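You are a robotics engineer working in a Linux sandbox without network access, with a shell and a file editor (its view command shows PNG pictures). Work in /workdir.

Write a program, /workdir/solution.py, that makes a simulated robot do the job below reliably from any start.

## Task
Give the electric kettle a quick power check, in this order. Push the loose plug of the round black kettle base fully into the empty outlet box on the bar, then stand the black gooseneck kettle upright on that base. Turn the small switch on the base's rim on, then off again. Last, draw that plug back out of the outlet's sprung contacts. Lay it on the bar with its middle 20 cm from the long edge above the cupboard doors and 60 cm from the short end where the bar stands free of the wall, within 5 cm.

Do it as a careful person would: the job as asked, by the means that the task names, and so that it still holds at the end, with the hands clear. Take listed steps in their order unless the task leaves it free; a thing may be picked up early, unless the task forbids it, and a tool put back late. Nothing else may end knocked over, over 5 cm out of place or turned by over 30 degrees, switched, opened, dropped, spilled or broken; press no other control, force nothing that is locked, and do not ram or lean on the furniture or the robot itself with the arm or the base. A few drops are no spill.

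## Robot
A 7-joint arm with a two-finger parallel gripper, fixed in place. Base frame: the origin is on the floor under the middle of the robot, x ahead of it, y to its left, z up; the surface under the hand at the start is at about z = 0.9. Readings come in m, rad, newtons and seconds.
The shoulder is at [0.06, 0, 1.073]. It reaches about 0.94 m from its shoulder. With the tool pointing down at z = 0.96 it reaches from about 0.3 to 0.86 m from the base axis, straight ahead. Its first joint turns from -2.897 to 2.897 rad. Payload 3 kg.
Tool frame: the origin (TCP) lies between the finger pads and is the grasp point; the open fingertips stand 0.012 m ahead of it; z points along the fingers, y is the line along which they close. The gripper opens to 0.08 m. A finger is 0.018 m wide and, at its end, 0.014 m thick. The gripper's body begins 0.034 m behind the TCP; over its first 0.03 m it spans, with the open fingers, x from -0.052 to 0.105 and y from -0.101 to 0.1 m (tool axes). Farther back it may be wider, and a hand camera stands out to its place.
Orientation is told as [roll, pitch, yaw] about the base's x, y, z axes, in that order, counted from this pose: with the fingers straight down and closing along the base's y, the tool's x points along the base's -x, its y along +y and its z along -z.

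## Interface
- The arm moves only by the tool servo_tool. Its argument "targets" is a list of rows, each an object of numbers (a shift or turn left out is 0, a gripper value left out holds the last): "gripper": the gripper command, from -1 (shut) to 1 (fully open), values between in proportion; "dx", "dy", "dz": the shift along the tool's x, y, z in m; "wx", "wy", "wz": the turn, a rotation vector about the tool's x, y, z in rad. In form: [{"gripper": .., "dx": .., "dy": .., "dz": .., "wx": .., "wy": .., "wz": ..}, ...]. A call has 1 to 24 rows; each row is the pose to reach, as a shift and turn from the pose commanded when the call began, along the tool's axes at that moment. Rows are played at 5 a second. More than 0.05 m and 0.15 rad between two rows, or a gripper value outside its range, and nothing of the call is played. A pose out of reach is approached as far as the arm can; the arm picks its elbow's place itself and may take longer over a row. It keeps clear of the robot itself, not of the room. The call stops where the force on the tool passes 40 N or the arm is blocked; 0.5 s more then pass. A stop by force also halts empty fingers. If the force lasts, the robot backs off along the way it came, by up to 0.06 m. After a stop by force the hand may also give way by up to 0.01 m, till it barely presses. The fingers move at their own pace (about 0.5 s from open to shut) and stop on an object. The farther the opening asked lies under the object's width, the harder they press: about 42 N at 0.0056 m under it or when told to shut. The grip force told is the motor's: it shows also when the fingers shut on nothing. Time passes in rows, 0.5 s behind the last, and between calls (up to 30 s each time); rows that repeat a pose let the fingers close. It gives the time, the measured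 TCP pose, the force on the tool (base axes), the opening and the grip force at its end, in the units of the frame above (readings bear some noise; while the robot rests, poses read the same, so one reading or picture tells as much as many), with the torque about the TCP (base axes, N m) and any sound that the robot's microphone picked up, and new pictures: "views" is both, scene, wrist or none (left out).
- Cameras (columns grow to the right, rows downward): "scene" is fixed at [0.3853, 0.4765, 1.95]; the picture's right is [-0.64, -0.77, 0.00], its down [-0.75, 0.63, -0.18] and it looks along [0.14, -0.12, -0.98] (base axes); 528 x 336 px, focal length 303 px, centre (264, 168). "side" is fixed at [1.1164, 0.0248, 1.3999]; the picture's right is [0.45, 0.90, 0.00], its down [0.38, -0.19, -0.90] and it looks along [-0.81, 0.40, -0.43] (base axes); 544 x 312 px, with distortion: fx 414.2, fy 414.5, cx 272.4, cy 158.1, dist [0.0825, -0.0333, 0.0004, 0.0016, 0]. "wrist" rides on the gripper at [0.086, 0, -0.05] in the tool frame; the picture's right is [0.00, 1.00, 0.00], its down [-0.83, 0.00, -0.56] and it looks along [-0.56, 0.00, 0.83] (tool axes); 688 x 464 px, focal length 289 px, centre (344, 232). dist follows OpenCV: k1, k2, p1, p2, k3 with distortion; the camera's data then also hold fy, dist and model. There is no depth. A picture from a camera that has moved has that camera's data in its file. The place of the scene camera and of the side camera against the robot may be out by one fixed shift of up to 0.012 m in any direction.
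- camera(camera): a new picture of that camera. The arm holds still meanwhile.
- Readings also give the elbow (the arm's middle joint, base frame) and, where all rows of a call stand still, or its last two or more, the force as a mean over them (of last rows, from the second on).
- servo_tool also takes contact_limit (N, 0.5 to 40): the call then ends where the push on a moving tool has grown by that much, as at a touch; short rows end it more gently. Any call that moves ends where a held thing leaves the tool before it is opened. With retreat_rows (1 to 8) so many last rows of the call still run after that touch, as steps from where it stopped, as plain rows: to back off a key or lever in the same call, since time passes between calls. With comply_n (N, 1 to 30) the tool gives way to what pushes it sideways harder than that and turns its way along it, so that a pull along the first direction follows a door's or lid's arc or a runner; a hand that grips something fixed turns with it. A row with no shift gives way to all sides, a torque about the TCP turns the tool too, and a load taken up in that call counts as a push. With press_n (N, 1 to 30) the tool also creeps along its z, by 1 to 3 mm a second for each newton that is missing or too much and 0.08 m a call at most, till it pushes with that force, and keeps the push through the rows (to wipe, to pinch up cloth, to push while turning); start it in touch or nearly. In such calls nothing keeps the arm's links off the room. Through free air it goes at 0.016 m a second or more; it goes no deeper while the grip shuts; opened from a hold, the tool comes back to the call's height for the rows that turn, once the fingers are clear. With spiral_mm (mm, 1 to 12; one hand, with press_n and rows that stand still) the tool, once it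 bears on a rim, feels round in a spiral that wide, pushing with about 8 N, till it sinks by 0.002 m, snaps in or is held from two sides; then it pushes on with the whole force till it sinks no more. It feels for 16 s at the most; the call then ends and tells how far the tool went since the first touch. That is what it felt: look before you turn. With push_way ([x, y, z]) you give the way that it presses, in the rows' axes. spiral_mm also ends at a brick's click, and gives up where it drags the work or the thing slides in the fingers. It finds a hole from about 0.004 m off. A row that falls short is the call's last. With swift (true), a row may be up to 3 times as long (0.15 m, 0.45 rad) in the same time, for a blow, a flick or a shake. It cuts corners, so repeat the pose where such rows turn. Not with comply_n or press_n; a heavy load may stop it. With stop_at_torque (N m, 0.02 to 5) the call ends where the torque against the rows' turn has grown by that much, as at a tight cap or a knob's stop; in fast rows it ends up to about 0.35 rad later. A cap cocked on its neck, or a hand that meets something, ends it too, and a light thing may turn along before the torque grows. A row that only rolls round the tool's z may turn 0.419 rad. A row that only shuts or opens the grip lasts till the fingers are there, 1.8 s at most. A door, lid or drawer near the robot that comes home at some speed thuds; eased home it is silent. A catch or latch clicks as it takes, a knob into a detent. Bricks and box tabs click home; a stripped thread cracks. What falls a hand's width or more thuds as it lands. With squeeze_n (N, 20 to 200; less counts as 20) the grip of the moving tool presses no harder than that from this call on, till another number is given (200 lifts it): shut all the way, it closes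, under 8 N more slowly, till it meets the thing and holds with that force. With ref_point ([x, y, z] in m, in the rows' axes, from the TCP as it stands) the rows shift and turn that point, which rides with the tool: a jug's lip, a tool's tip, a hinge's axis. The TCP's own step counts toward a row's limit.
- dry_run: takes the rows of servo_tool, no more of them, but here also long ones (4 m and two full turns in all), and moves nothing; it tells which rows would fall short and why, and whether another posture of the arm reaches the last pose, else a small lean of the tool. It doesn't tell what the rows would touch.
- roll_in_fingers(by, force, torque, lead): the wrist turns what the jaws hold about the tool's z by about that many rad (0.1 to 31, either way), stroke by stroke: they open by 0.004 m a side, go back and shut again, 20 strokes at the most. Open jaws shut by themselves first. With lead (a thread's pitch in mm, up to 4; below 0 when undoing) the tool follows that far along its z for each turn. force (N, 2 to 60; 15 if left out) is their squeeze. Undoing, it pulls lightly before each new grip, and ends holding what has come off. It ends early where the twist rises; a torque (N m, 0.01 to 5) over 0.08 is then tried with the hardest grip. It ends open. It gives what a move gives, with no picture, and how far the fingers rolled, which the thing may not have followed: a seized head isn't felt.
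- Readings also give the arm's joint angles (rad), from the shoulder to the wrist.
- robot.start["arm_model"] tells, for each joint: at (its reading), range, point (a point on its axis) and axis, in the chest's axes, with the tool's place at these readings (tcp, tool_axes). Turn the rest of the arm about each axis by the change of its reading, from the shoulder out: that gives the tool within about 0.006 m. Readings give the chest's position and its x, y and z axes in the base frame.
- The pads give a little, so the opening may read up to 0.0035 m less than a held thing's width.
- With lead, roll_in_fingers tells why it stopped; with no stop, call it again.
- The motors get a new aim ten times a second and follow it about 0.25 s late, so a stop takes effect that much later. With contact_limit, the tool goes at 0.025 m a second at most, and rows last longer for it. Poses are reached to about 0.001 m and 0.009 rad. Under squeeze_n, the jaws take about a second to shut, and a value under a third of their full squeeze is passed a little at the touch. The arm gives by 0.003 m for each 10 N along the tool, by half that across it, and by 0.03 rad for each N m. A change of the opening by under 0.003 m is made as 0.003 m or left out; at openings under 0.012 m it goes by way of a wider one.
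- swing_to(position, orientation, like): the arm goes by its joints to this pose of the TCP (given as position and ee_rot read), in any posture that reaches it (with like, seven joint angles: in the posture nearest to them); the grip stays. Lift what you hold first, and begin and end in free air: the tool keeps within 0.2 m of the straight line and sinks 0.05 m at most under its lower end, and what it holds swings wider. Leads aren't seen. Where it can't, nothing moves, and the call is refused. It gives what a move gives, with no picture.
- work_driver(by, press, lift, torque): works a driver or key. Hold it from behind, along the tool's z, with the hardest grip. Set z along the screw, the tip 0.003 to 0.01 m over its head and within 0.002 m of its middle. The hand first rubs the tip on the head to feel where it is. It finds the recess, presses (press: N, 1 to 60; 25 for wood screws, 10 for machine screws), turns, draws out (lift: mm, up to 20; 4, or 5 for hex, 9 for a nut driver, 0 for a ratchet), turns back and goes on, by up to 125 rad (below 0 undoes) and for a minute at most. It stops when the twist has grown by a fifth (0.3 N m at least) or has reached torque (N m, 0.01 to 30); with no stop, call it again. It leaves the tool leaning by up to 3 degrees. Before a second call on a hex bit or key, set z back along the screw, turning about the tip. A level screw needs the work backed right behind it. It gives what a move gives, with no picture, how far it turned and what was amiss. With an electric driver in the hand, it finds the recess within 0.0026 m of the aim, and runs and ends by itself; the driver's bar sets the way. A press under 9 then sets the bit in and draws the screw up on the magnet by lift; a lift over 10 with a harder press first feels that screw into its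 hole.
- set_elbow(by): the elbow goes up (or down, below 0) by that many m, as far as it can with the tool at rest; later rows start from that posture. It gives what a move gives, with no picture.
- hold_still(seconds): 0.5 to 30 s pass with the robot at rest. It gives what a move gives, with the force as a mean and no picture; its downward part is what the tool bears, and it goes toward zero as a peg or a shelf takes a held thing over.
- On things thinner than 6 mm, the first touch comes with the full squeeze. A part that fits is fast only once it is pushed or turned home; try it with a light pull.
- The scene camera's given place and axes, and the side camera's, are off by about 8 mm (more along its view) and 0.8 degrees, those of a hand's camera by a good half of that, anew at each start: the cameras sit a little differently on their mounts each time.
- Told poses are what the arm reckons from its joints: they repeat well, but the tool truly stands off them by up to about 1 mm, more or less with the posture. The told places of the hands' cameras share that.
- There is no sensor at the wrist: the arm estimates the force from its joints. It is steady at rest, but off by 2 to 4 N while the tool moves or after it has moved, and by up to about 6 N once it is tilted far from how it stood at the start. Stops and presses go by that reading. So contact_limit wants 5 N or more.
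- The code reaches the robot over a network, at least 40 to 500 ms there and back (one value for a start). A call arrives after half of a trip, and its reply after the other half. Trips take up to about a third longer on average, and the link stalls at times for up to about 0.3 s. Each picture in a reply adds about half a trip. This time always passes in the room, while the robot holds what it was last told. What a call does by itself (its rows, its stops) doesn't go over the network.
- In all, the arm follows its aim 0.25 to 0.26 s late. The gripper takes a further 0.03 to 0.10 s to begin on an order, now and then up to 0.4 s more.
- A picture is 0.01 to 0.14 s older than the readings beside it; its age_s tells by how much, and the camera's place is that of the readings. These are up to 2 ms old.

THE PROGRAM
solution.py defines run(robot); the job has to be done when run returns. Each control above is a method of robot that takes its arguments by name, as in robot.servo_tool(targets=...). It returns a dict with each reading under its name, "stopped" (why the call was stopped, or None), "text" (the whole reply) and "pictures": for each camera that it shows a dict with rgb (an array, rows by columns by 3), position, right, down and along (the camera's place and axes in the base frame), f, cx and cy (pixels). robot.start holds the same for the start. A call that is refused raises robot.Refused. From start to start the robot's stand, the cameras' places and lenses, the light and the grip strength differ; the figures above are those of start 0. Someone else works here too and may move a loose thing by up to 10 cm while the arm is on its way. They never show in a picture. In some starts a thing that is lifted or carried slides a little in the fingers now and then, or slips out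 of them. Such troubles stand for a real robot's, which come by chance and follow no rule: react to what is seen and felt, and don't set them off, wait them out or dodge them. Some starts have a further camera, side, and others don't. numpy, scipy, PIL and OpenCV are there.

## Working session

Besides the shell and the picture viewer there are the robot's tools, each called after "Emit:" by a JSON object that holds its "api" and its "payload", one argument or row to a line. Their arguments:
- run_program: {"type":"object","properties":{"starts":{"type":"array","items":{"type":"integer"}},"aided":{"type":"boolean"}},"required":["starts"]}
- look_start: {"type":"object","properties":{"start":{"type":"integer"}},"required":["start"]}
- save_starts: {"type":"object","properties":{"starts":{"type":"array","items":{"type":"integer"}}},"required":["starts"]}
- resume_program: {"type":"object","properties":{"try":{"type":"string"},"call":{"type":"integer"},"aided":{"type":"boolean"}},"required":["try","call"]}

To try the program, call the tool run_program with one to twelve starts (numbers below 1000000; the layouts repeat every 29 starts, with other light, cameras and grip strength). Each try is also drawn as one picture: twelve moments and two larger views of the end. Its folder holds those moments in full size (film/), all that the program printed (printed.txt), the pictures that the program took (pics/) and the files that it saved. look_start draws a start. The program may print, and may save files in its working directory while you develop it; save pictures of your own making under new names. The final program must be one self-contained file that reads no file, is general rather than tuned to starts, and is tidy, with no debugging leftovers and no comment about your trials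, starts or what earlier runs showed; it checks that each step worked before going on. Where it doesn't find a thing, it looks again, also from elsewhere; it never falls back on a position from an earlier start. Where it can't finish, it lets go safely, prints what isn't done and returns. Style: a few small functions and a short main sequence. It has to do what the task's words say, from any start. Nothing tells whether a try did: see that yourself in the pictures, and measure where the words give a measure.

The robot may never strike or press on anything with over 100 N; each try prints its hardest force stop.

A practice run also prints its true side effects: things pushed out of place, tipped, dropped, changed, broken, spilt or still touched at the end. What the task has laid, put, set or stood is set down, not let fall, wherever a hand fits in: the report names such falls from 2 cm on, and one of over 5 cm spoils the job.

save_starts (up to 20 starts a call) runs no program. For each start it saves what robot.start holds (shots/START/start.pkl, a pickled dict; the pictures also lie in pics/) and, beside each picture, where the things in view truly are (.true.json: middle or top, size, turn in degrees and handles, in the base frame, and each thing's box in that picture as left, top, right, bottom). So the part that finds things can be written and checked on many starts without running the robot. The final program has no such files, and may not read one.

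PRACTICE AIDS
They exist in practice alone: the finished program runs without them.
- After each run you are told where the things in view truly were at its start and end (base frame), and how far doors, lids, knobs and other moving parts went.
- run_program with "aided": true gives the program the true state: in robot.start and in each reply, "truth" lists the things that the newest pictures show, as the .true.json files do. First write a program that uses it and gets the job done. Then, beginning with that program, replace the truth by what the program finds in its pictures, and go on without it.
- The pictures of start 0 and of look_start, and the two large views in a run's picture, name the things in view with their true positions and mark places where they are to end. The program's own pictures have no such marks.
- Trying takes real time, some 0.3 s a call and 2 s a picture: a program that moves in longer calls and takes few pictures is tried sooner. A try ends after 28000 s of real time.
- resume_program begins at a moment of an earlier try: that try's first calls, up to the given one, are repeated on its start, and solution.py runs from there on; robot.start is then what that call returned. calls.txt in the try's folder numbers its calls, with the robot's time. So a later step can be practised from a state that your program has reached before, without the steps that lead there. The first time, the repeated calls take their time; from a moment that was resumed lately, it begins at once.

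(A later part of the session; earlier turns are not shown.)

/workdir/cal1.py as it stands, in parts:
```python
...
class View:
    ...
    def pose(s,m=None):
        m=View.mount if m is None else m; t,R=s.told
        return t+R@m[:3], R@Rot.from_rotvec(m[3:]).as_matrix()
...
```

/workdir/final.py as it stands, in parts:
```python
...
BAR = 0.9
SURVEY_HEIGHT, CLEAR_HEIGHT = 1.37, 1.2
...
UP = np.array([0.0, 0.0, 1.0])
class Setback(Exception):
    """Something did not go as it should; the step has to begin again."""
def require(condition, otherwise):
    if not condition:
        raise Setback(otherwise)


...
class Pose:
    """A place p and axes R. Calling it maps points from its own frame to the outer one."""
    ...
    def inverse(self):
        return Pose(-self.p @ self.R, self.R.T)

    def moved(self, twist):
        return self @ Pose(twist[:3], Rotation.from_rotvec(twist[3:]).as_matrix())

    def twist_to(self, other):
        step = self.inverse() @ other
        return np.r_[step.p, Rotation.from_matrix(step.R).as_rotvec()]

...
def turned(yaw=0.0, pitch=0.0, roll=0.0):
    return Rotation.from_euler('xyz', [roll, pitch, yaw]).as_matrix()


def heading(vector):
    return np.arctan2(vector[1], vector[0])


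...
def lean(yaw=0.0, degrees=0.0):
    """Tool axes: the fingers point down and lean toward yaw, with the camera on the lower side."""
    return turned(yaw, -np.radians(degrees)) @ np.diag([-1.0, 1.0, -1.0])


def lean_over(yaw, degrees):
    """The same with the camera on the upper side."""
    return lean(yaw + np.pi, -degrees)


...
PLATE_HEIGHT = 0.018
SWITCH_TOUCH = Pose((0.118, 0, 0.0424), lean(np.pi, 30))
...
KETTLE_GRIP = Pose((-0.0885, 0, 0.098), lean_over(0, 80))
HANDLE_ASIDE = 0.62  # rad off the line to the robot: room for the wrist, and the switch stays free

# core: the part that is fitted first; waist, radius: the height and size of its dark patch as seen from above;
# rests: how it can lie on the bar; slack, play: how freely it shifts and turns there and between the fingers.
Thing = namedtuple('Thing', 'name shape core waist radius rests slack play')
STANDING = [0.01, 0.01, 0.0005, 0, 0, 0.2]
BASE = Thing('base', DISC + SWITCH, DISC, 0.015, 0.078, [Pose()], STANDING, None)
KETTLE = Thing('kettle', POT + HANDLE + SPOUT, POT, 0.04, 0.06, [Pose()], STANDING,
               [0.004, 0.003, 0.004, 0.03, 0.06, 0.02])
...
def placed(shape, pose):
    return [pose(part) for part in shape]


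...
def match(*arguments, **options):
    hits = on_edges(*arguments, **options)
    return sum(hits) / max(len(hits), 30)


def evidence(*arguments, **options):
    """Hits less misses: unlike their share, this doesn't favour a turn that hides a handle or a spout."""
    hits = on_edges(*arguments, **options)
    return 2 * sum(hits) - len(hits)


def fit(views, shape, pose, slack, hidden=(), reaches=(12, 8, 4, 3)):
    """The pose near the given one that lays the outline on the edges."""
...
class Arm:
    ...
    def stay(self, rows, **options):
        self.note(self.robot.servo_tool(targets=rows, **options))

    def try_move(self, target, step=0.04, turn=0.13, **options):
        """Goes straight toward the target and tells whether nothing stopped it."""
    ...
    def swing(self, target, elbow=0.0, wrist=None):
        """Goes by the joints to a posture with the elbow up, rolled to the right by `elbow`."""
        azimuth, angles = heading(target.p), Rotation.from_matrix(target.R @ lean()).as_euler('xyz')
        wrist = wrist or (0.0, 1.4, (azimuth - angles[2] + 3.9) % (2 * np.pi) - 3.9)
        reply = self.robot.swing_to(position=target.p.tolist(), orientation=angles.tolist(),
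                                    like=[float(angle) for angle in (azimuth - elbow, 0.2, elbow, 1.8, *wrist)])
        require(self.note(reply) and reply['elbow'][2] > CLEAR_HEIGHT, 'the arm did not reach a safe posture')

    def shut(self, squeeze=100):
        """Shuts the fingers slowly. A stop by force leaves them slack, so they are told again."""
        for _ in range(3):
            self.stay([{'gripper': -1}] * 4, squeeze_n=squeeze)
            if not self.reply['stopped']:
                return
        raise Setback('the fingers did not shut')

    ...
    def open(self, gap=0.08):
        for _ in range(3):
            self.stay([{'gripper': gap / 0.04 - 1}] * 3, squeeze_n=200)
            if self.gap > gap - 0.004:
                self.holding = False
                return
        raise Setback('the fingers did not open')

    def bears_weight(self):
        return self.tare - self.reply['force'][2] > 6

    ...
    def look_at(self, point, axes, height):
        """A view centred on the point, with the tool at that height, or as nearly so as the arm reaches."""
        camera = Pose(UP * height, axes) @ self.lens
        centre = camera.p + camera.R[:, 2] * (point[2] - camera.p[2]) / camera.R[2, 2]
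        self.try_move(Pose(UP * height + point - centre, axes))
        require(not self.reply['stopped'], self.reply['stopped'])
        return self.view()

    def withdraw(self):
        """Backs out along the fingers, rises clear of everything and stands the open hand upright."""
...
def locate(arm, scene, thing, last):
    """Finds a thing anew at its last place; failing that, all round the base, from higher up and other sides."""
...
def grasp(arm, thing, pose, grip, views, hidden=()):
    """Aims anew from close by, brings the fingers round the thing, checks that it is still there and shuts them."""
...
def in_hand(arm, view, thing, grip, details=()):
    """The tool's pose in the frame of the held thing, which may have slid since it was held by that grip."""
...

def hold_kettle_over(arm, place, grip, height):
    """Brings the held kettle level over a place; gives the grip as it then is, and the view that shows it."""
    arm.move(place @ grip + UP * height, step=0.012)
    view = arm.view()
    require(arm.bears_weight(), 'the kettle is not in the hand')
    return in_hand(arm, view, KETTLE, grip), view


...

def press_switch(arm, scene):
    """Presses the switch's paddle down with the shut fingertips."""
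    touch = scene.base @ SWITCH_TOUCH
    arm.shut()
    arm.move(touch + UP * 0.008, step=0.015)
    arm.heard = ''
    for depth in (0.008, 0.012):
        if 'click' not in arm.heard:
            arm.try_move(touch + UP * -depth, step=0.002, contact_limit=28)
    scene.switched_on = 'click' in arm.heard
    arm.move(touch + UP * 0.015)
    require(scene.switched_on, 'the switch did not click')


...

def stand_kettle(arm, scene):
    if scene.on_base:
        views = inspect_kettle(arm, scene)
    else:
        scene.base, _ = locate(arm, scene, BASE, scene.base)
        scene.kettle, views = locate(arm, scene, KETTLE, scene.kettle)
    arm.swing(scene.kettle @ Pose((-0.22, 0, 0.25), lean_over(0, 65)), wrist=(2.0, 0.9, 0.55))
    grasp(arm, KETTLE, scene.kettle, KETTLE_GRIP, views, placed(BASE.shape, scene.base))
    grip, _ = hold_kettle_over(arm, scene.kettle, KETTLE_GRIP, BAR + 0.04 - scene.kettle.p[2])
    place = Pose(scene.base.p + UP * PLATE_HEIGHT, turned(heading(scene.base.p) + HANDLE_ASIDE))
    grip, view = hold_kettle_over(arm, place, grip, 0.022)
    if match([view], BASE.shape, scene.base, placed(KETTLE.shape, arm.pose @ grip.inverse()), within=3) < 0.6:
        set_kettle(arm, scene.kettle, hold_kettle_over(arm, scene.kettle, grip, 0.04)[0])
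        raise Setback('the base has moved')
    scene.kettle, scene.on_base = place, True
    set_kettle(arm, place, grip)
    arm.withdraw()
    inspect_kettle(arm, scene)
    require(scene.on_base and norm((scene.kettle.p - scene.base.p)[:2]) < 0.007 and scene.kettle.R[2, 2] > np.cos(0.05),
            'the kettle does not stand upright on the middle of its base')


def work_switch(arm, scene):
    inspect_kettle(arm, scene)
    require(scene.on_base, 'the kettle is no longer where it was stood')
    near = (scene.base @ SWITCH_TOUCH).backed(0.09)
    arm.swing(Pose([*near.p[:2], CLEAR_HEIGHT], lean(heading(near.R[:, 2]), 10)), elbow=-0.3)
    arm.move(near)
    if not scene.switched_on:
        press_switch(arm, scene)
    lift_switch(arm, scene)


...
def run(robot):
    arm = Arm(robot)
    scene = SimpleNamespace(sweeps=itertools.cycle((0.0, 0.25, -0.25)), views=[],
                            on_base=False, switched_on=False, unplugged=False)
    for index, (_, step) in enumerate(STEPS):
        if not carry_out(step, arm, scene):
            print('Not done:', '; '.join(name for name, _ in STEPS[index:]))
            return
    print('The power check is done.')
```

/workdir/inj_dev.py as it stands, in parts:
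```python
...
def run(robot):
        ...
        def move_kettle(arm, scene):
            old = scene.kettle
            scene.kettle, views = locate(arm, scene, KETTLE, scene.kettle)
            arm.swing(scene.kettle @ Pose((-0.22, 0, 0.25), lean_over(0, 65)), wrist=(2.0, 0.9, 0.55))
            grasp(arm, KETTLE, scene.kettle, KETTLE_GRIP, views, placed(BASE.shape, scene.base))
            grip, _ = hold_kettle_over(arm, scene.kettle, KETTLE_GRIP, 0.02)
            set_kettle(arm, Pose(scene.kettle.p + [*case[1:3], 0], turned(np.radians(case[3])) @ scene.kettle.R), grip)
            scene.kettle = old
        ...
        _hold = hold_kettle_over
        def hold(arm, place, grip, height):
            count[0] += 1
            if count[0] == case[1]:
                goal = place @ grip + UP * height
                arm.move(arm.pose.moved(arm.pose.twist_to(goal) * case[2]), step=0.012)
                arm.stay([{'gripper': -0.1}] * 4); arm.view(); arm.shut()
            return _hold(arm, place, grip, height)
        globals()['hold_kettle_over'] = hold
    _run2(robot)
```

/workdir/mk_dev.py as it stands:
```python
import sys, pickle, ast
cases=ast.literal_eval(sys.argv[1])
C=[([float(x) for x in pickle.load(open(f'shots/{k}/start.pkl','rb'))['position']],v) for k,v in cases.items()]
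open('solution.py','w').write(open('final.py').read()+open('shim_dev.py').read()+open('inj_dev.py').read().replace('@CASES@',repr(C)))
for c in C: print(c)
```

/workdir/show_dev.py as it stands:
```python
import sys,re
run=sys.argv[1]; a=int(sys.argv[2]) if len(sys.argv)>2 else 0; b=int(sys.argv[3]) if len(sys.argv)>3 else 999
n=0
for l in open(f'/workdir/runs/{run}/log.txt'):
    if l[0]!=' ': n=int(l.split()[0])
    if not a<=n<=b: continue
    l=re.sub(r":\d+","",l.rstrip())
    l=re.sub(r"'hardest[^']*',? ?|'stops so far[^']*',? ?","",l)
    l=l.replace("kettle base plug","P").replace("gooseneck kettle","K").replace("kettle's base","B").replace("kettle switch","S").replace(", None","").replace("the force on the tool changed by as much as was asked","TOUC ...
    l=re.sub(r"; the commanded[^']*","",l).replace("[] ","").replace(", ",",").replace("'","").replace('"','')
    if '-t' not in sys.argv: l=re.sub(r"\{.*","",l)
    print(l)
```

```bash
cd /workdir && python show_dev.py 025_start27 38 75 -t | cut -c1-420; cat runs/025_start27/printed.txt; ls runs/025_start27
```

```text
38 104.0 plug_in/open/stay [0.6988,0.3401,0.962] [0.003,1.03,-3.142] F [-3.4,1.6,1.5] 0.0599 q [0.87,0.53,-0.43,1.82,-1.8,0.3,-0.88]
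39 105.1 plug_in/move/try_move [0.6846,0.3396,0.9774] [0.003,1.03,-3.142] F [-0.7,2.7,1.3] 0.0599 q [0.89,0.46,-0.43,1.87,-1.78,0.32,-0.91]
40 106.0 plug_in/view/stay [0.6847,0.3396,0.9773] [0.003,1.03,-3.142] F [-0.7,2.6,1.2] 0.0599 q [0.89,0.46,-0.43,1.87,-1.78,0.32,-0.91] {P: ([0.712,0.34,0.962],-90.0,90),K: ([0.42,0.707,0.975],90.0,0),B: ([0.438,0.424,0.918],89.0),S: ([0.33,0.426,0.925],-0.0)}
41 107.5 let_go/withdraw/move [0.6332,0.3398,1.0082] [0.003,1.03,-3.14] F [-1.5,1.5,2.1] 0.0599 q [0.96,0.28,-0.42,2.05,-1.77,0.4,-0.95]
42 109.4 let_go/withdraw/move [0.617,0.3305,1.2006] [0.0,0.768,3.142] F [-1.4,2.3,0.9] 0.0599 q [0.91,-0.03,-0.32,2.0,-0.73,0.63,-2.07]
43 110.9 let_go/withdraw/open [0.6171,0.3304,1.2003] [0.0,0.768,3.142] F [-1.3,2.4,1.1] 0.0799 q [0.91,-0.03,-0.32,2.0,-0.73,0.63,-2.07]
44 114.7 let_go/withdraw/swing [0.5282,0.2837,1.2001] [0.003,0.002,0.492] F [-0.7,1.0,0.2] 0.0799 q [0.8,-0.05,-0.25,1.79,-0.01,1.4,0.06]
45 116.8 stand_kettle/locate/look_at [0.3586,0.3948,1.1591] [-0.005,0.124,0.373] F [-0.3,-0.1,1.4] 0.0799 q [0.93,-0.14,-0.03,1.98,0.06,1.41,0.52]
46 117.7 stand_kettle/locate/look_at [0.3585,0.3948,1.1591] [-0.004,0.124,0.373] F [-0.4,0.0,1.5] 0.0799 q [0.93,-0.14,-0.03,1.98,0.06,1.41,0.52] {P: ([0.712,0.34,0.962],-90.0,90),K: ([0.42,0.707,0.975],90.0,0),B: ([0.438,0.424,0.918],89.0),S: ([0.33,0.426,0.925],-0.0)}
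47 120.1 stand_kettle/locate/look_at [0.4026,0.3491,1.1598] [0.002,0.122,1.175] F [-1.9,1.3,1.8] 0.0799 q [0.91,-0.15,-0.09,1.99,-0.06,1.42,-0.34]
48 121.0 stand_kettle/locate/look_at [0.4026,0.3492,1.1598] [0.002,0.122,1.173] F [-1.9,1.3,1.8] 0.0799 q [0.91,-0.15,-0.09,1.99,-0.06,1.42,-0.34] {P: ([0.712,0.34,0.962],-90.0,90),K: ([0.42,0.707,0.975],90.0,0),B: ([0.438,0.424,0.918],89.0),S: ([0.33,0.426,0.925],-0.0)}
49 124.5 stand_kettle/locate/look_at [0.2405,0.5696,1.1596] [-0.003,-0.232,0.634] F [-1.1,1.4,1.3] 0.0799 q [1.06,0.0,0.24,1.89,-0.17,1.08,0.74]
50 125.4 stand_kettle/locate/look_at [0.2408,0.5692,1.1598] [-0.003,-0.232,0.634] F [-1.2,1.4,1.5] 0.0799 q [1.06,0.0,0.24,1.89,-0.17,1.08,0.74] {P: ([0.712,0.34,0.962],-90.0,90),K: ([0.42,0.707,0.975],90.0,0),B: ([0.438,0.424,0.918],89.0),S: ([0.33,0.426,0.925],-0.0)}
51 127.8 stand_kettle/locate/look_at [0.3889,0.4814,1.1596] [-0.005,-0.248,1.434] F [-2.2,1.1,0.8] 0.0799 q [0.91,-0.06,0.04,1.98,0.13,1.01,-0.55]
52 128.8 stand_kettle/locate/look_at [0.3889,0.4813,1.1598] [-0.005,-0.248,1.433] F [-2.1,1.1,0.8] 0.0799 q [0.91,-0.06,0.04,1.98,0.13,1.01,-0.55] {P: ([0.712,0.34,0.962],-90.0,90),K: ([0.42,0.707,0.975],90.0,0),B: ([0.438,0.424,0.918],89.0),S: ([0.33,0.426,0.925],-0.0)}
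53 133.9 stand_kettle/swing [0.4194,0.4799,1.1499] [-0.002,1.133,-1.571] F [-1.4,0.1,2.7] 0.0799 q [0.82,-0.13,0.01,2.25,1.56,0.66,1.22]
54 140.6 stand_kettle/grasp/move [0.42,0.5321,1.0117] [-0.014,1.393,-1.585] F [-2.0,0.6,4.4] 0.0799 q [0.8,0.23,0.03,2.21,2.15,0.92,0.58]
55 141.6 stand_kettle/grasp/view [0.42,0.5321,1.0118] [-0.012,1.393,-1.583] F [-2.1,0.6,4.4] 0.0799 q [0.8,0.23,0.03,2.21,2.15,0.92,0.58] {P: ([0.712,0.34,0.962],-90.0,90),K: ([0.42,0.707,0.975],90.0,0),B: ([0.438,0.424,0.918],89.0),S: ([0.33,0.426,0.925],-0.0)}
56 146.1 stand_kettle/grasp/move [0.4196,0.6123,0.9979] [0.012,1.396,-1.559] F [-1.8,-0.1,4.8] 0.0799 q [0.86,0.41,0.08,1.98,2.22,0.82,0.56]
57 147.0 stand_kettle/grasp/view [0.4197,0.6123,0.9981] [0.012,1.396,-1.559] F [-1.8,-0.1,4.8] 0.0799 q [0.86,0.41,0.08,1.98,2.22,0.82,0.56] {P: ([0.712,0.34,0.962],-90.0,90),K: ([0.42,0.707,0.975],90.0,0),B: ([0.438,0.424,0.918],89.0),S: ([0.33,0.426,0.925],-0.0)}
58 149.1 stand_kettle/grasp/take_hold [0.4196,0.612,0.9981] [0.012,1.391,-1.559] F [-1.5,-0.9,5.2] 0.0 q [0.87,0.41,0.08,1.98,2.22,0.81,0.56]
59 151.0 stand_kettle/hold/hold_kettle_over [0.4196,0.6115,1.037] [0.004,1.395,-1.567] F [-1.2,0.1,-9.6] 0.0 q [0.91,0.34,0.04,1.98,2.18,0.79,0.64]
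60 152.6 stand_kettle/hold/hold_kettle_over [0.4186,0.6122,1.0381] [0.018,1.403,-1.553] F [-0.4,0.5,-10.2] 0.0 q [0.91,0.34,0.04,1.98,2.2,0.79,0.63] {P: ([0.712,0.34,0.962],-90.0,90),K: ([0.422,0.709,1.013],89.0,1),B: ([0.438,0.424,0.918],89.0),S: ([0.33,0.426,0.925],-0.0)}
   in_hand kettle [-0.4 -3.1 -1.9] [-0.4  1.8  0.4] 0.67
61 157.5 stand_kettle/hold/move [0.4198,0.5289,1.0376] [-0.012,1.415,-1.634] F [-1.1,1.0,-8.1] 0.0 q [0.83,0.17,0.01,2.24,2.21,0.89,0.58]
62 159.9 stand_kettle/hold/stay [0.4197,0.529,1.0376] [-0.012,1.415,-1.634] F [-2.0,1.3,4.7] 0.0359 q [0.83,0.17,0.01,2.23,2.21,0.89,0.58]
63 160.9 stand_kettle/hold/view [0.4197,0.529,1.0375] [-0.012,1.415,-1.634] F [-2.0,1.2,4.5] 0.0359 q [0.83,0.17,0.01,2.24,2.21,0.88,0.58] {P: ([0.712,0.34,0.962],-90.0,90),K: ([0.428,0.623,0.975],85.0,0),B: ([0.438,0.424,0.918],89.0),S: ([0.33,0.426,0.925],-0.0)}
64 162.7 stand_kettle/hold/shut [0.4204,0.53,1.0384] [-0.019,1.413,-1.644] F [0.3,3.8,5.5] 0.0103 q [0.83,0.17,0.01,2.23,2.22,0.88,0.58]
65 167.0 stand_kettle/hold/hold_kettle_over [0.4161,0.3374,1.0364] [-0.035,1.429,-1.78] F [-3.3,6.5,5.8] 0.0103 q [0.64,-0.19,-0.13,2.69,2.06,1.04,0.55]
66 167.9 stand_kettle/hold/hold_kettle_over [0.4161,0.3374,1.0364] [-0.033,1.43,-1.78] F [-3.2,6.4,5.9] 0.0103 q [0.64,-0.19,-0.13,2.69,2.06,1.04,0.55] {P: ([0.712,0.34,0.962],-90.0,90),K: ([0.431,0.432,0.98],80.0,4),B: ([0.483,0.288,0.918],121.0),S: ([0.39,0.231,0.925],-0.0)}
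67 169.3 let_go/try_move [0.4159,0.3378,1.0365] [-0.038,1.426,-1.787] F [-4.1,5.3,5.7] 0.0103 [stopped in row 3: TOUCH] q [0.64,-0.19,-0.13,2.69,2.06,1.04,0.55]
68 171.8 let_go/open/stay [0.4161,0.3388,1.0369] [-0.047,1.417,-1.792] F [-2.2,0.5,4.3] 0.0797 q [0.64,-0.19,-0.12,2.69,2.06,1.03,0.56]
69 173.1 let_go/withdraw/move [0.4062,0.276,1.0445] [-0.047,1.431,-1.807] F [-1.7,2.5,4.0] 0.0797 q [0.55,-0.33,-0.2,2.81,1.91,1.08,0.6]
70 174.8 let_go/withdraw/move [0.4064,0.2766,1.2007] [-0.005,1.129,-1.763] F [-1.2,1.3,2.7] 0.0797 q [0.49,-0.67,-0.02,2.64,1.31,0.82,1.43]
71 176.1 let_go/withdraw/open [0.4065,0.2766,1.2003] [-0.007,1.131,-1.763] F [-1.2,1.3,2.8] 0.0797 q [0.49,-0.67,-0.02,2.64,1.31,0.82,1.43]
72 178.9 let_go/withdraw/swing [0.4063,0.2763,1.2003] [-0.002,0.0,0.6] F [-2.4,0.6,0.4] 0.0797 q [0.62,-0.37,0.04,2.13,0.01,1.38,0.06]
73 180.6 stand_kettle/locate/look_at [0.3596,0.3941,1.1598] [0.0,0.126,0.365] F [-1.6,-1.2,0.4] 0.0797 q [0.67,-0.14,0.21,1.98,0.09,1.41,0.5]
74 181.5 stand_kettle/locate/look_at [0.3597,0.3938,1.1599] [0.0,0.126,0.365] F [-1.7,-1.2,0.4] 0.0797 q [0.67,-0.14,0.21,1.98,0.09,1.41,0.49] {P: ([0.712,0.34,0.962],-90.0,90),K: ([0.431,0.437,0.975],80.0,0),B: ([0.483,0.287,0.918],121.0),S: ([0.391,0.231,0.925],-0.0)}
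75 183.9 stand_kettle/locate/look_at [0.4058,0.3469,1.1602] [0.0,0.117,1.171] F [-2.2,1.3,0.7] 0.0797 q [0.66,-0.16,0.13,2.0,-0.02,1.41,-0.38]
CASE ('kslip', 2, 0.3)
Setback: the kettle is not in the hand
Setback: the base was not found
Setback: the base was not found
Setback: the base was not found
Setback: the base was not found
Not done: standing the kettle on its base; turning the switch on and off; unplugging and laying the plug down
calls.txt
film
film.png
log.pkl
log.txt
pics
printed.txt
solution.py
```

View /workdir/runs/025_start27/film.png

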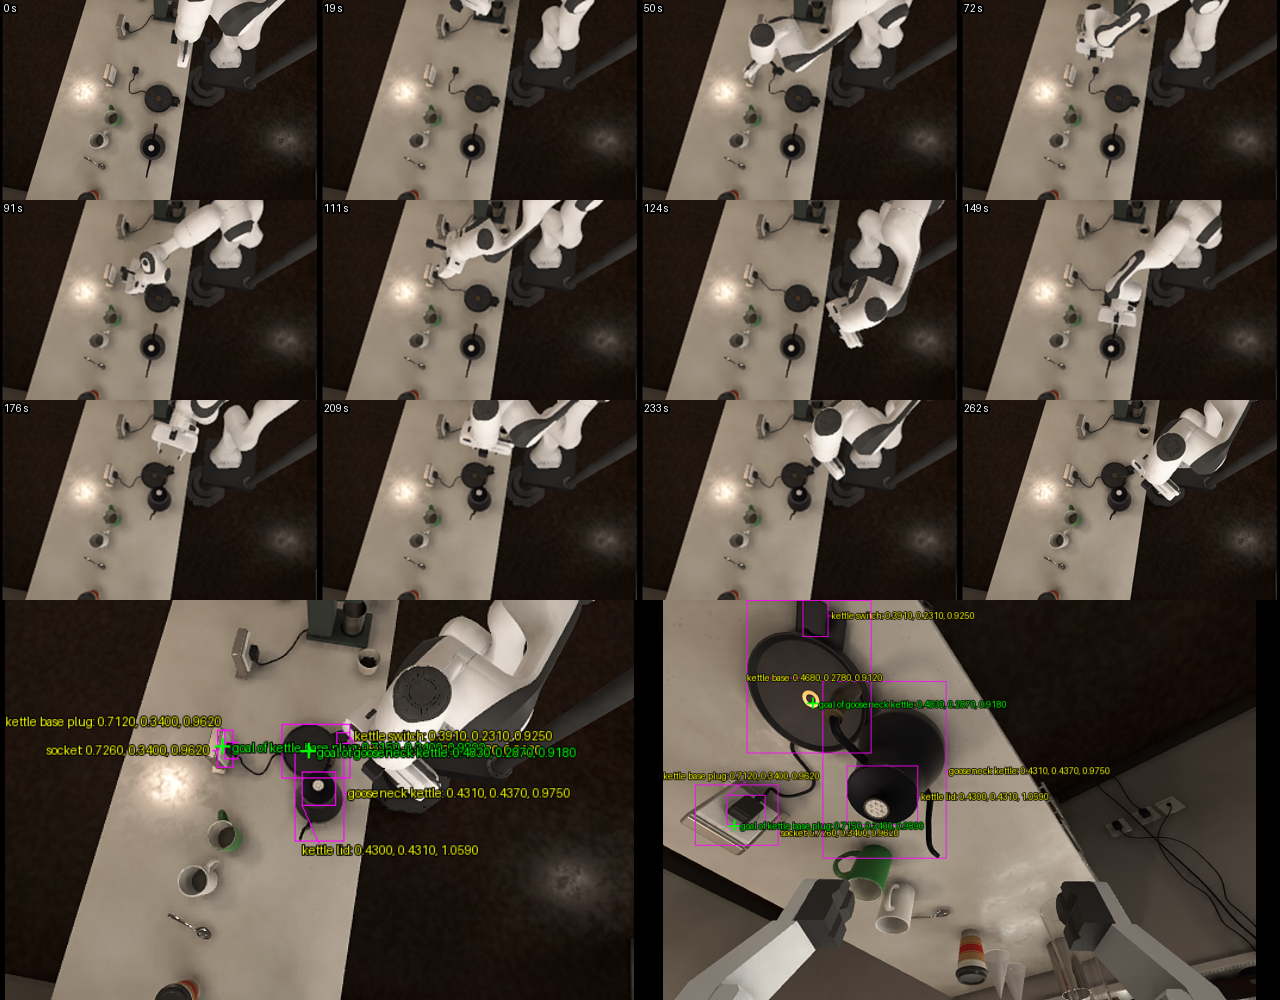

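```bash
cd /workdir && sed -n 465,480p final.py; cat runs/025_start21/printed.txt; grep -n "stopped" runs/025_start21/log.txt | cut -c1-260 | sed -e 's/:[0-9]*//g'
```

```text
    def take_hold(self, **options):
        self.shut(**options)
        self.holding, self.tare = True, self.reply['force'][2]

    def open(self, gap=0.08):
        for _ in range(3):
            self.stay([{'gripper': gap / 0.04 - 1}] * 3, squeeze_n=200)
            if self.gap > gap - 0.004:
                self.holding = False
                return
        raise Setback('the fingers did not open')

    def bears_weight(self):
        return self.tare - self.reply['force'][2] > 6

    def view(self):
CASE ('slip', 1, 1.9)
Setback: the plug is not in the fingers
Setback: the plug lay too close to the outlet box
Setback: the plug did not go in
The power check is done.
50 138.0 let_go/try_move [0.5754, 0.2537, 0.9354] [0.0, -0.436, 0.005] F [2.0, -0.2, -0.4] 0.0416 ['stopped in row 6 the force on the tool changed by as much as was asked; the commanded pose now lies on the ro'] q [0.54, 0.18, -0.11, 2.35, -0.64, 0
76 194.4 plug_in/insert/try_move [0.6749, 0.34, 0.9605] [-0.002, 1.049, -3.142] F [1.2, 0.9, -1.9] 0.0395 ['stopped in row 4 the force on the tool changed by as much as was asked; the commanded pose now lies on the ro'] q [0.5, 0.44, 0.03, 1.92
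86 225.5 plug_in/insert/try_move [0.6776, 0.3421, 0.9633] [0.014, 1.04, -3.134] F [-0.7, 0.7, -3.4] 0.0357 ['stops so far 1, the hardest at 45 N', 'stopped in row 7 the force on the tool passed its limit at 45 N (the readings are from after th
90 239.4 plug_in/lay_plug/try_move [0.5642, 0.2577, 0.9365] [-0.002, -0.56, 1.569] F [-0.1, -0.6, 0.1] 0.0357 ['stops so far 1, the hardest at 45 N', 'stopped in row 10 the force on the tool changed by as much as was asked; the commanded pose 
150 369.5 stand_kettle/set_kettle/try_move [0.4169, 0.3349, 1.0153] [-0.02, 1.422, -1.791] F [0.2, -0.2, -11.0] 0.0 ['stops so far 1, the hardest at 45 N', 'stopped in row 9 the force on the tool changed by as much as was asked; the commanded
193 458.7 put_plug_away/lay_plug/try_move [0.4773, 0.2463, 0.9463] [0.002, -0.564, 1.58] F [1.0, -2.1, 2.3] 0.036 ['stops so far 1, the hardest at 45 N', 'stopped in row 7 the force on the tool changed by as much as was asked; the commanded p
```

```bash
cd /workdir && python show_dev.py 025_start21 60 92 -t | sed -e 's/q \[[^]]*\]//' -e 's/,K:.*//' | cut -c1-330
```

```text
60 158.9 plug_in/take_plug/swing [0.5435,0.245,1.1701] [0.0,-0.178,1.709] F [0.0,-0.7,-0.9] 0.0637 
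61 166.2 plug_in/take_plug/grasp [0.5466,0.2474,1.0119] [-0.229,-0.094,1.838] F [1.4,0.2,-2.6] 0.0637 
62 167.1 plug_in/take_plug/grasp [0.5467,0.2473,1.0122] [-0.231,-0.094,1.838] F [1.5,0.1,-2.7] 0.0637  {P: ([0.57,0.255,0.921],-158.0,41)
63 171.5 plug_in/take_plug/grasp [0.563,0.2592,0.9352] [-0.252,-0.031,1.81] F [1.0,1.0,-0.5] 0.0637 
64 172.4 plug_in/take_plug/grasp [0.563,0.2591,0.9353] [-0.252,-0.031,1.81] F [0.9,0.9,-0.3] 0.0637  {P: ([0.57,0.255,0.921],-158.0,41)
65 174.3 plug_in/take_plug/grasp [0.5631,0.2591,0.9353] [-0.252,-0.031,1.81] F [0.8,0.8,-0.4] 0.0399 
66 175.9 plug_in/take_plug/move [0.5628,0.2595,0.9604] [-0.252,-0.03,1.81] F [0.8,1.2,-1.4] 0.0399 
67 179.1 plug_in/carry/carry_plug [0.5756,0.2994,0.976] [0.0,-0.005,2.468] F [1.8,-0.7,-2.1] 0.0399 
68 183.6 plug_in/carry/carry_plug [0.6467,0.3402,0.9616] [0.003,1.049,-3.138] F [2.1,0.1,-3.2] 0.0399 
69 184.6 plug_in/insert/view [0.6467,0.3401,0.9618] [0.003,1.049,-3.138] F [2.1,0.1,-3.2] 0.0399  {P: ([0.663,0.343,0.96],-75.0,89)
   in_hand plug [0. 0. 0.] [0. 0. 0.] 0.17
70 188.5 plug_in/insert/move [0.6702,0.3402,0.9602] [0.004,1.046,-3.129] F [0.2,1.3,-1.4] 0.0399 
71 189.4 plug_in/insert/view [0.6702,0.3402,0.9601] [0.004,1.046,-3.129] F [0.2,1.4,-1.6] 0.0399  {P: ([0.687,0.343,0.959],-74.0,89)
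   in_hand plug [0. 0. 0.] [0. 0. 0.] 0.22
72 192.9 plug_in/insert/move [0.6738,0.3402,0.9603] [-0.002,1.053,-3.142] F [-0.2,1.0,-1.3] 0.0399 
73 194.4 plug_in/insert/try_move [0.6749,0.34,0.9605] [-0.002,1.049,-3.142] F [1.2,0.9,-1.9] 0.0395 [stopped in row 4: TOUCH] 
74 211.6 plug_in/insert/stay [0.6772,0.3407,0.9625] [0.0,1.023,3.122] F [-5.8,1.8,-1.2] 0.0357 [the tool went since the first touch: [0.0021,0.0003,0.0022]] 
75 213.9 plug_in/insert/move [0.6549,0.338,0.9625] [0.006,1.028,3.117] F [1.9,0.1,-2.6] 0.0357 
76 214.9 plug_in/insert/view [0.655,0.338,0.9624] [0.006,1.028,3.117] F [2.0,-0.1,-2.5] 0.0357  {P: ([0.672,0.338,0.958],-91.0,75)
   in_hand plug [ 1.8  0.1 -8.2] [-0.1  1.1  0.1] 0.98
77 218.4 plug_in/insert/move [0.6643,0.3399,0.9659] [-0.005,1.066,-3.14] F [0.5,0.6,-2.8] 0.0357 
78 219.4 plug_in/insert/view [0.6643,0.3399,0.9659] [-0.005,1.066,-3.14] F [0.6,0.6,-2.7] 0.0357  {P: ([0.682,0.34,0.962],-89.0,78)
   in_hand plug [ 1.1  0.1 -7.1] [-0.3  0.8  0.2] 0.66
79 221.5 plug_in/insert/move [0.6683,0.3401,0.9643] [-0.006,1.065,3.135] F [0.8,0.9,-2.4] 0.0357 
80 223.4 plug_in/insert/try_move [0.6768,0.3399,0.9642] [0.016,1.056,-3.129] F [0.5,1.2,-1.7] 0.0357 
81 225.5 plug_in/insert/try_move [0.6776,0.3421,0.9633] [0.014,1.04,-3.134] F [-0.7,0.7,-3.4] 0.0357 [stopped in row 7: the force on the tool passed its limit at 45 N (the readings are from after the stop); the c] 
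82 228.1 plug_in/insert/move [0.6469,0.3422,0.9641] [0.014,1.044,-3.133] F [1.1,0.2,-2.0] 0.0357 
83 232.8 plug_in/lay_plug/carry [0.5759,0.3,0.9735] [-0.002,-0.003,2.358] F [2.0,-0.9,-2.3] 0.0357 
84 236.6 plug_in/lay_plug/carry [0.564,0.2574,0.9583] [-0.004,-0.553,1.578] F [0.1,1.7,-2.5] 0.0357 
85 239.4 plug_in/lay_plug/try_move [0.5642,0.2577,0.9365] [-0.002,-0.56,1.569] F [-0.1,-0.6,0.1] 0.0357 [stopped in row 10: TOUCH] 
86 241.0 plug_in/lay_plug/open [0.5642,0.2577,0.9365] [-0.002,-0.56,1.569] F [0.6,-0.1,-1.2] 0.0598 
87 242.3 let_go/withdraw/move [0.5641,0.2261,0.9873] [-0.002,-0.56,1.569] F [0.5,0.3,-2.0] 0.0598 
88 244.5 let_go/withdraw/move [0.5651,0.226,1.2002] [0.002,-0.4,1.572] F [0.7,-1.5,-2.1] 0.0598 
89 246.0 let_go/withdraw/open [0.5651,0.2261,1.2001] [0.0,-0.401,1.573] F [0.9,-1.2,-2.1] 0.0798 
90 249.0 let_go/withdraw/swing [0.5564,0.223,1.2003] [0.002,-0.004,0.377] F [1.6,-0.9,-1.9] 0.0798 
91 250.5 plug_in/take_plug/locate [0.4884,0.2544,1.1596] [-0.005,0.11,0.031] F [1.3,-0.6,-1.4] 0.0798 
92 251.5 plug_in/take_plug/locate [0.4886,0.2543,1.1596] [-0.005,0.11,0.033] F [1.1,-0.6,-1.5] 0.0798  {P: ([0.566,0.266,0.921],-167.0,10)
```

```bash
cd /workdir && cp final.py v2_dev.py && python - <<'EOF'
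s=open('final.py').read()
a=s.index('def hold_kettle_over'); b=s.index('def press_switch')
s=s[:a]+'''def hold_kettle_over(arm, scene, place, grip, height):
    """Brings the kettle over a place, feeling for its weight on the way; gives the grip as it then is, and a view."""
    target = place @ grip + UP * height
    for legs in range(int(norm(target.p - arm.pose.p) / 0.03) + 1, 0, -1):
        scene.kettle = arm.pose @ grip.inverse()
        arm.move(arm.pose.moved(arm.pose.twist_to(target) / legs), step=0.012)
        require(arm.bears_weight(), 'the kettle is not in the hand')
    view = arm.view()
    return in_hand(arm, view, KETTLE, grip), view


def set_kettle(arm, scene, place, grip):
    """Lowers the held kettle until the place bears it, and lets go."""
    grip, _ = hold_kettle_over(arm, scene, place, grip, 0.012)
    arm.move(place @ grip + UP * 0.008, step=0.005)
    arm.try_move(place @ grip + UP * -0.008, step=0.002, contact_limit=8)
    scene.kettle = place
    arm.open()


def inspect_kettle(arm, scene):
    """Looks from two sides at the kettle on or beside its base. Gives the views, if they show it there."""
    place, away = scene.kettle.p * [1, 1, 0] + UP * BAR, turned(heading(scene.kettle.p - scene.base.p))
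    views = [arm.look_at(place, lean(heading(place) + turn, 10), CLEAR_HEIGHT - 0.02) for turn in (0.3, -0.8)]
    base = placed(BASE.shape, scene.base)
    guesses = [Pose(place, away) @ perch @ Pose(R=away.T @ scene.kettle.R) for perch in PERCHES]
    kettle = max((fit(views, KETTLE.shape, guess, PERCHED, base, reaches=(20, 12, 8, 4, 3)) for guess in guesses),
                 key=lambda pose: evidence(views, KETTLE.shape, pose, base))
    if match(views, KETTLE.shape, kettle, base, within=3) < 0.6:
        return None
    scene.kettle, scene.base = kettle, fit(views, BASE.shape, scene.base, BASE.slack, placed(KETTLE.shape, kettle))
    return views


def require_kettle_on_base(arm, scene):
    require(inspect_kettle(arm, scene) and norm((scene.kettle.p - scene.base.p)[:2]) < 0.007
            and scene.kettle.R[2, 2] > np.cos(0.05), 'the kettle does not stand upright on the middle of its base')


'''+s[b:]
a=s.index('def stand_kettle'); b=s.index('    near = (scene.base @ SWITCH_TOUCH)')
s=s[:a]+'''def stand_kettle(arm, scene):
    views = norm(scene.kettle.p - scene.base.p) < 0.22 and inspect_kettle(arm, scene)
    if not views:
        scene.base, _ = locate(arm, scene, BASE, scene.base)
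        scene.kettle, views = locate(arm, scene, KETTLE, scene.kettle)
    origin, place = scene.kettle, Pose(scene.base.p + UP * PLATE_HEIGHT, turned(heading(scene.base.p) + HANDLE_ASIDE))
    arm.swing(origin @ Pose((-0.22, 0, 0.25), lean_over(0, 65)), wrist=(2.0, 0.9, 0.55))
    grasp(arm, KETTLE, origin, KETTLE_GRIP, views, placed(BASE.shape, scene.base))
    grip, _ = hold_kettle_over(arm, scene, origin, KETTLE_GRIP, BAR + 0.04 - origin.p[2])
    grip, view = hold_kettle_over(arm, scene, place, grip, 0.022)
    if match([view], BASE.shape, scene.base, placed(KETTLE.shape, arm.pose @ grip.inverse()), within=3) < 0.6:
        set_kettle(arm, scene, origin, hold_kettle_over(arm, scene, origin, grip, BAR + 0.04 - origin.p[2])[0])
        raise Setback('the base has moved')
    set_kettle(arm, scene, place, grip)
    arm.withdraw()
    require_kettle_on_base(arm, scene)


def work_switch(arm, scene):
    require_kettle_on_base(arm, scene)
'''+s[b:]
s=s.replace('''HANDLE_ASIDE = 0.62  # rad off the line to the robot: room for the wrist, and the switch stays free
''','''HANDLE_ASIDE = 0.62  # rad off the line to the robot: room for the wrist, and the switch stays free
# How it may stand near the base, with x pointing away from that: on it, beside it or leaning on its rim.
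PERCHES = [Pose((x, 0, z), turned(pitch=tilt)) for x in (0, -0.02, 0.02)
           for z, tilt in ((PLATE_HEIGHT, 0), (0, 0), (0.012, 0.17), (0.018, 0.27))]
PERCHED = [0.01, 0.01, 0.003, 0.05, 0.05, 0.1]
''')
s=s.replace('''    scene = SimpleNamespace(sweeps=itertools.cycle((0.0, 0.25, -0.25)), views=[],
                            on_base=False, switched_on=False, unplugged=False)''','''    scene = SimpleNamespace(sweeps=itertools.cycle((0.0, 0.25, -0.25)), views=[], switched_on=False, unplugged=False)''')
open('final.py','w').write(s)

t=open('inj_dev.py').read()
t=t.replace("hold_kettle_over(arm, scene.kettle, KETTLE_GRIP, 0.02)","hold_kettle_over(arm, scene, old2, KETTLE_GRIP, 0.02)")
t=t.replace("            arm.swing(scene.kettle @ Pose((-0.22","            old2 = scene.kettle\n            arm.swing(scene.kettle @ Pose((-0.22")
t=t.replace("set_kettle(arm, Pose(scene.kettle.p + [*case[1:3], 0], turned(np.radians(case[3])) @ scene.kettle.R), grip)","set_kettle(arm, scene, Pose(old2.p + [*case[1:3], 0], turned(np.radians(case[3])) @ old2.R), grip)")
a=t.index("        def hold(arm, place"); b=t.index("        globals()['hold_kettle_over']")
t=t[:a]+'''        def hold(arm, scene, place, grip, height):
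            count[0] += 1
            if count[0] == case[1]:
                goal = place @ grip + UP * height
                total = norm(goal.p - arm.pose.p); real = arm.move
                def move(pose, **kw):
                    if todo['armed'] and norm(goal.p - pose.p) <= total * (1 - case[2]) + 1e-4:
                        todo['armed'] = False
                        real(arm.pose.moved(arm.pose.twist_to(pose) * 0.5), **kw)
                        arm.stay([{'gripper': -0.1}] * 4); arm.view(); arm.shut()
                    real(pose, **kw)
                arm.move = move
                try: return _hold(arm, scene, place, grip, height)
                finally: del arm.move
            return _hold(arm, scene, place, grip, height)
'''+t[b:]
open('inj_dev.py','w').write(t)
EOF
grep -n "on_base" final.py; python mk_dev.py "{27:('kslip',2,0.3),31:('kslip',2,0.12),32:('kslip',2,0.5),33:('kslip',2,0.62),34:('kslip',2,0.75),35:('kslip',2,0.9),36:('kslip',2,1.0),37:('none',)}" && python -c "import ast;ast.parse(open('solution.py').read())"
```

```text
676:def require_kettle_on_base(arm, scene):
760:    require_kettle_on_base(arm, scene)
764:    require_kettle_on_base(arm, scene)
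([0.3546, 0.2929, 1.2996], ('kslip', 2, 0.3))
([0.3554, 0.3665, 1.2376], ('kslip', 2, 0.12))
([0.4773, 0.0775, 1.2215], ('kslip', 2, 0.5))
([0.4097, 0.2604, 1.2775], ('kslip', 2, 0.62))
([0.2003, 0.4624, 1.3025], ('kslip', 2, 0.75))
([0.4301, 0.07, 1.2458], ('kslip', 2, 0.9))
([0.3912, 0.2925, 1.216], ('kslip', 2, 1.0))
([0.4689, 0.0552, 1.2975], ('none',))
```

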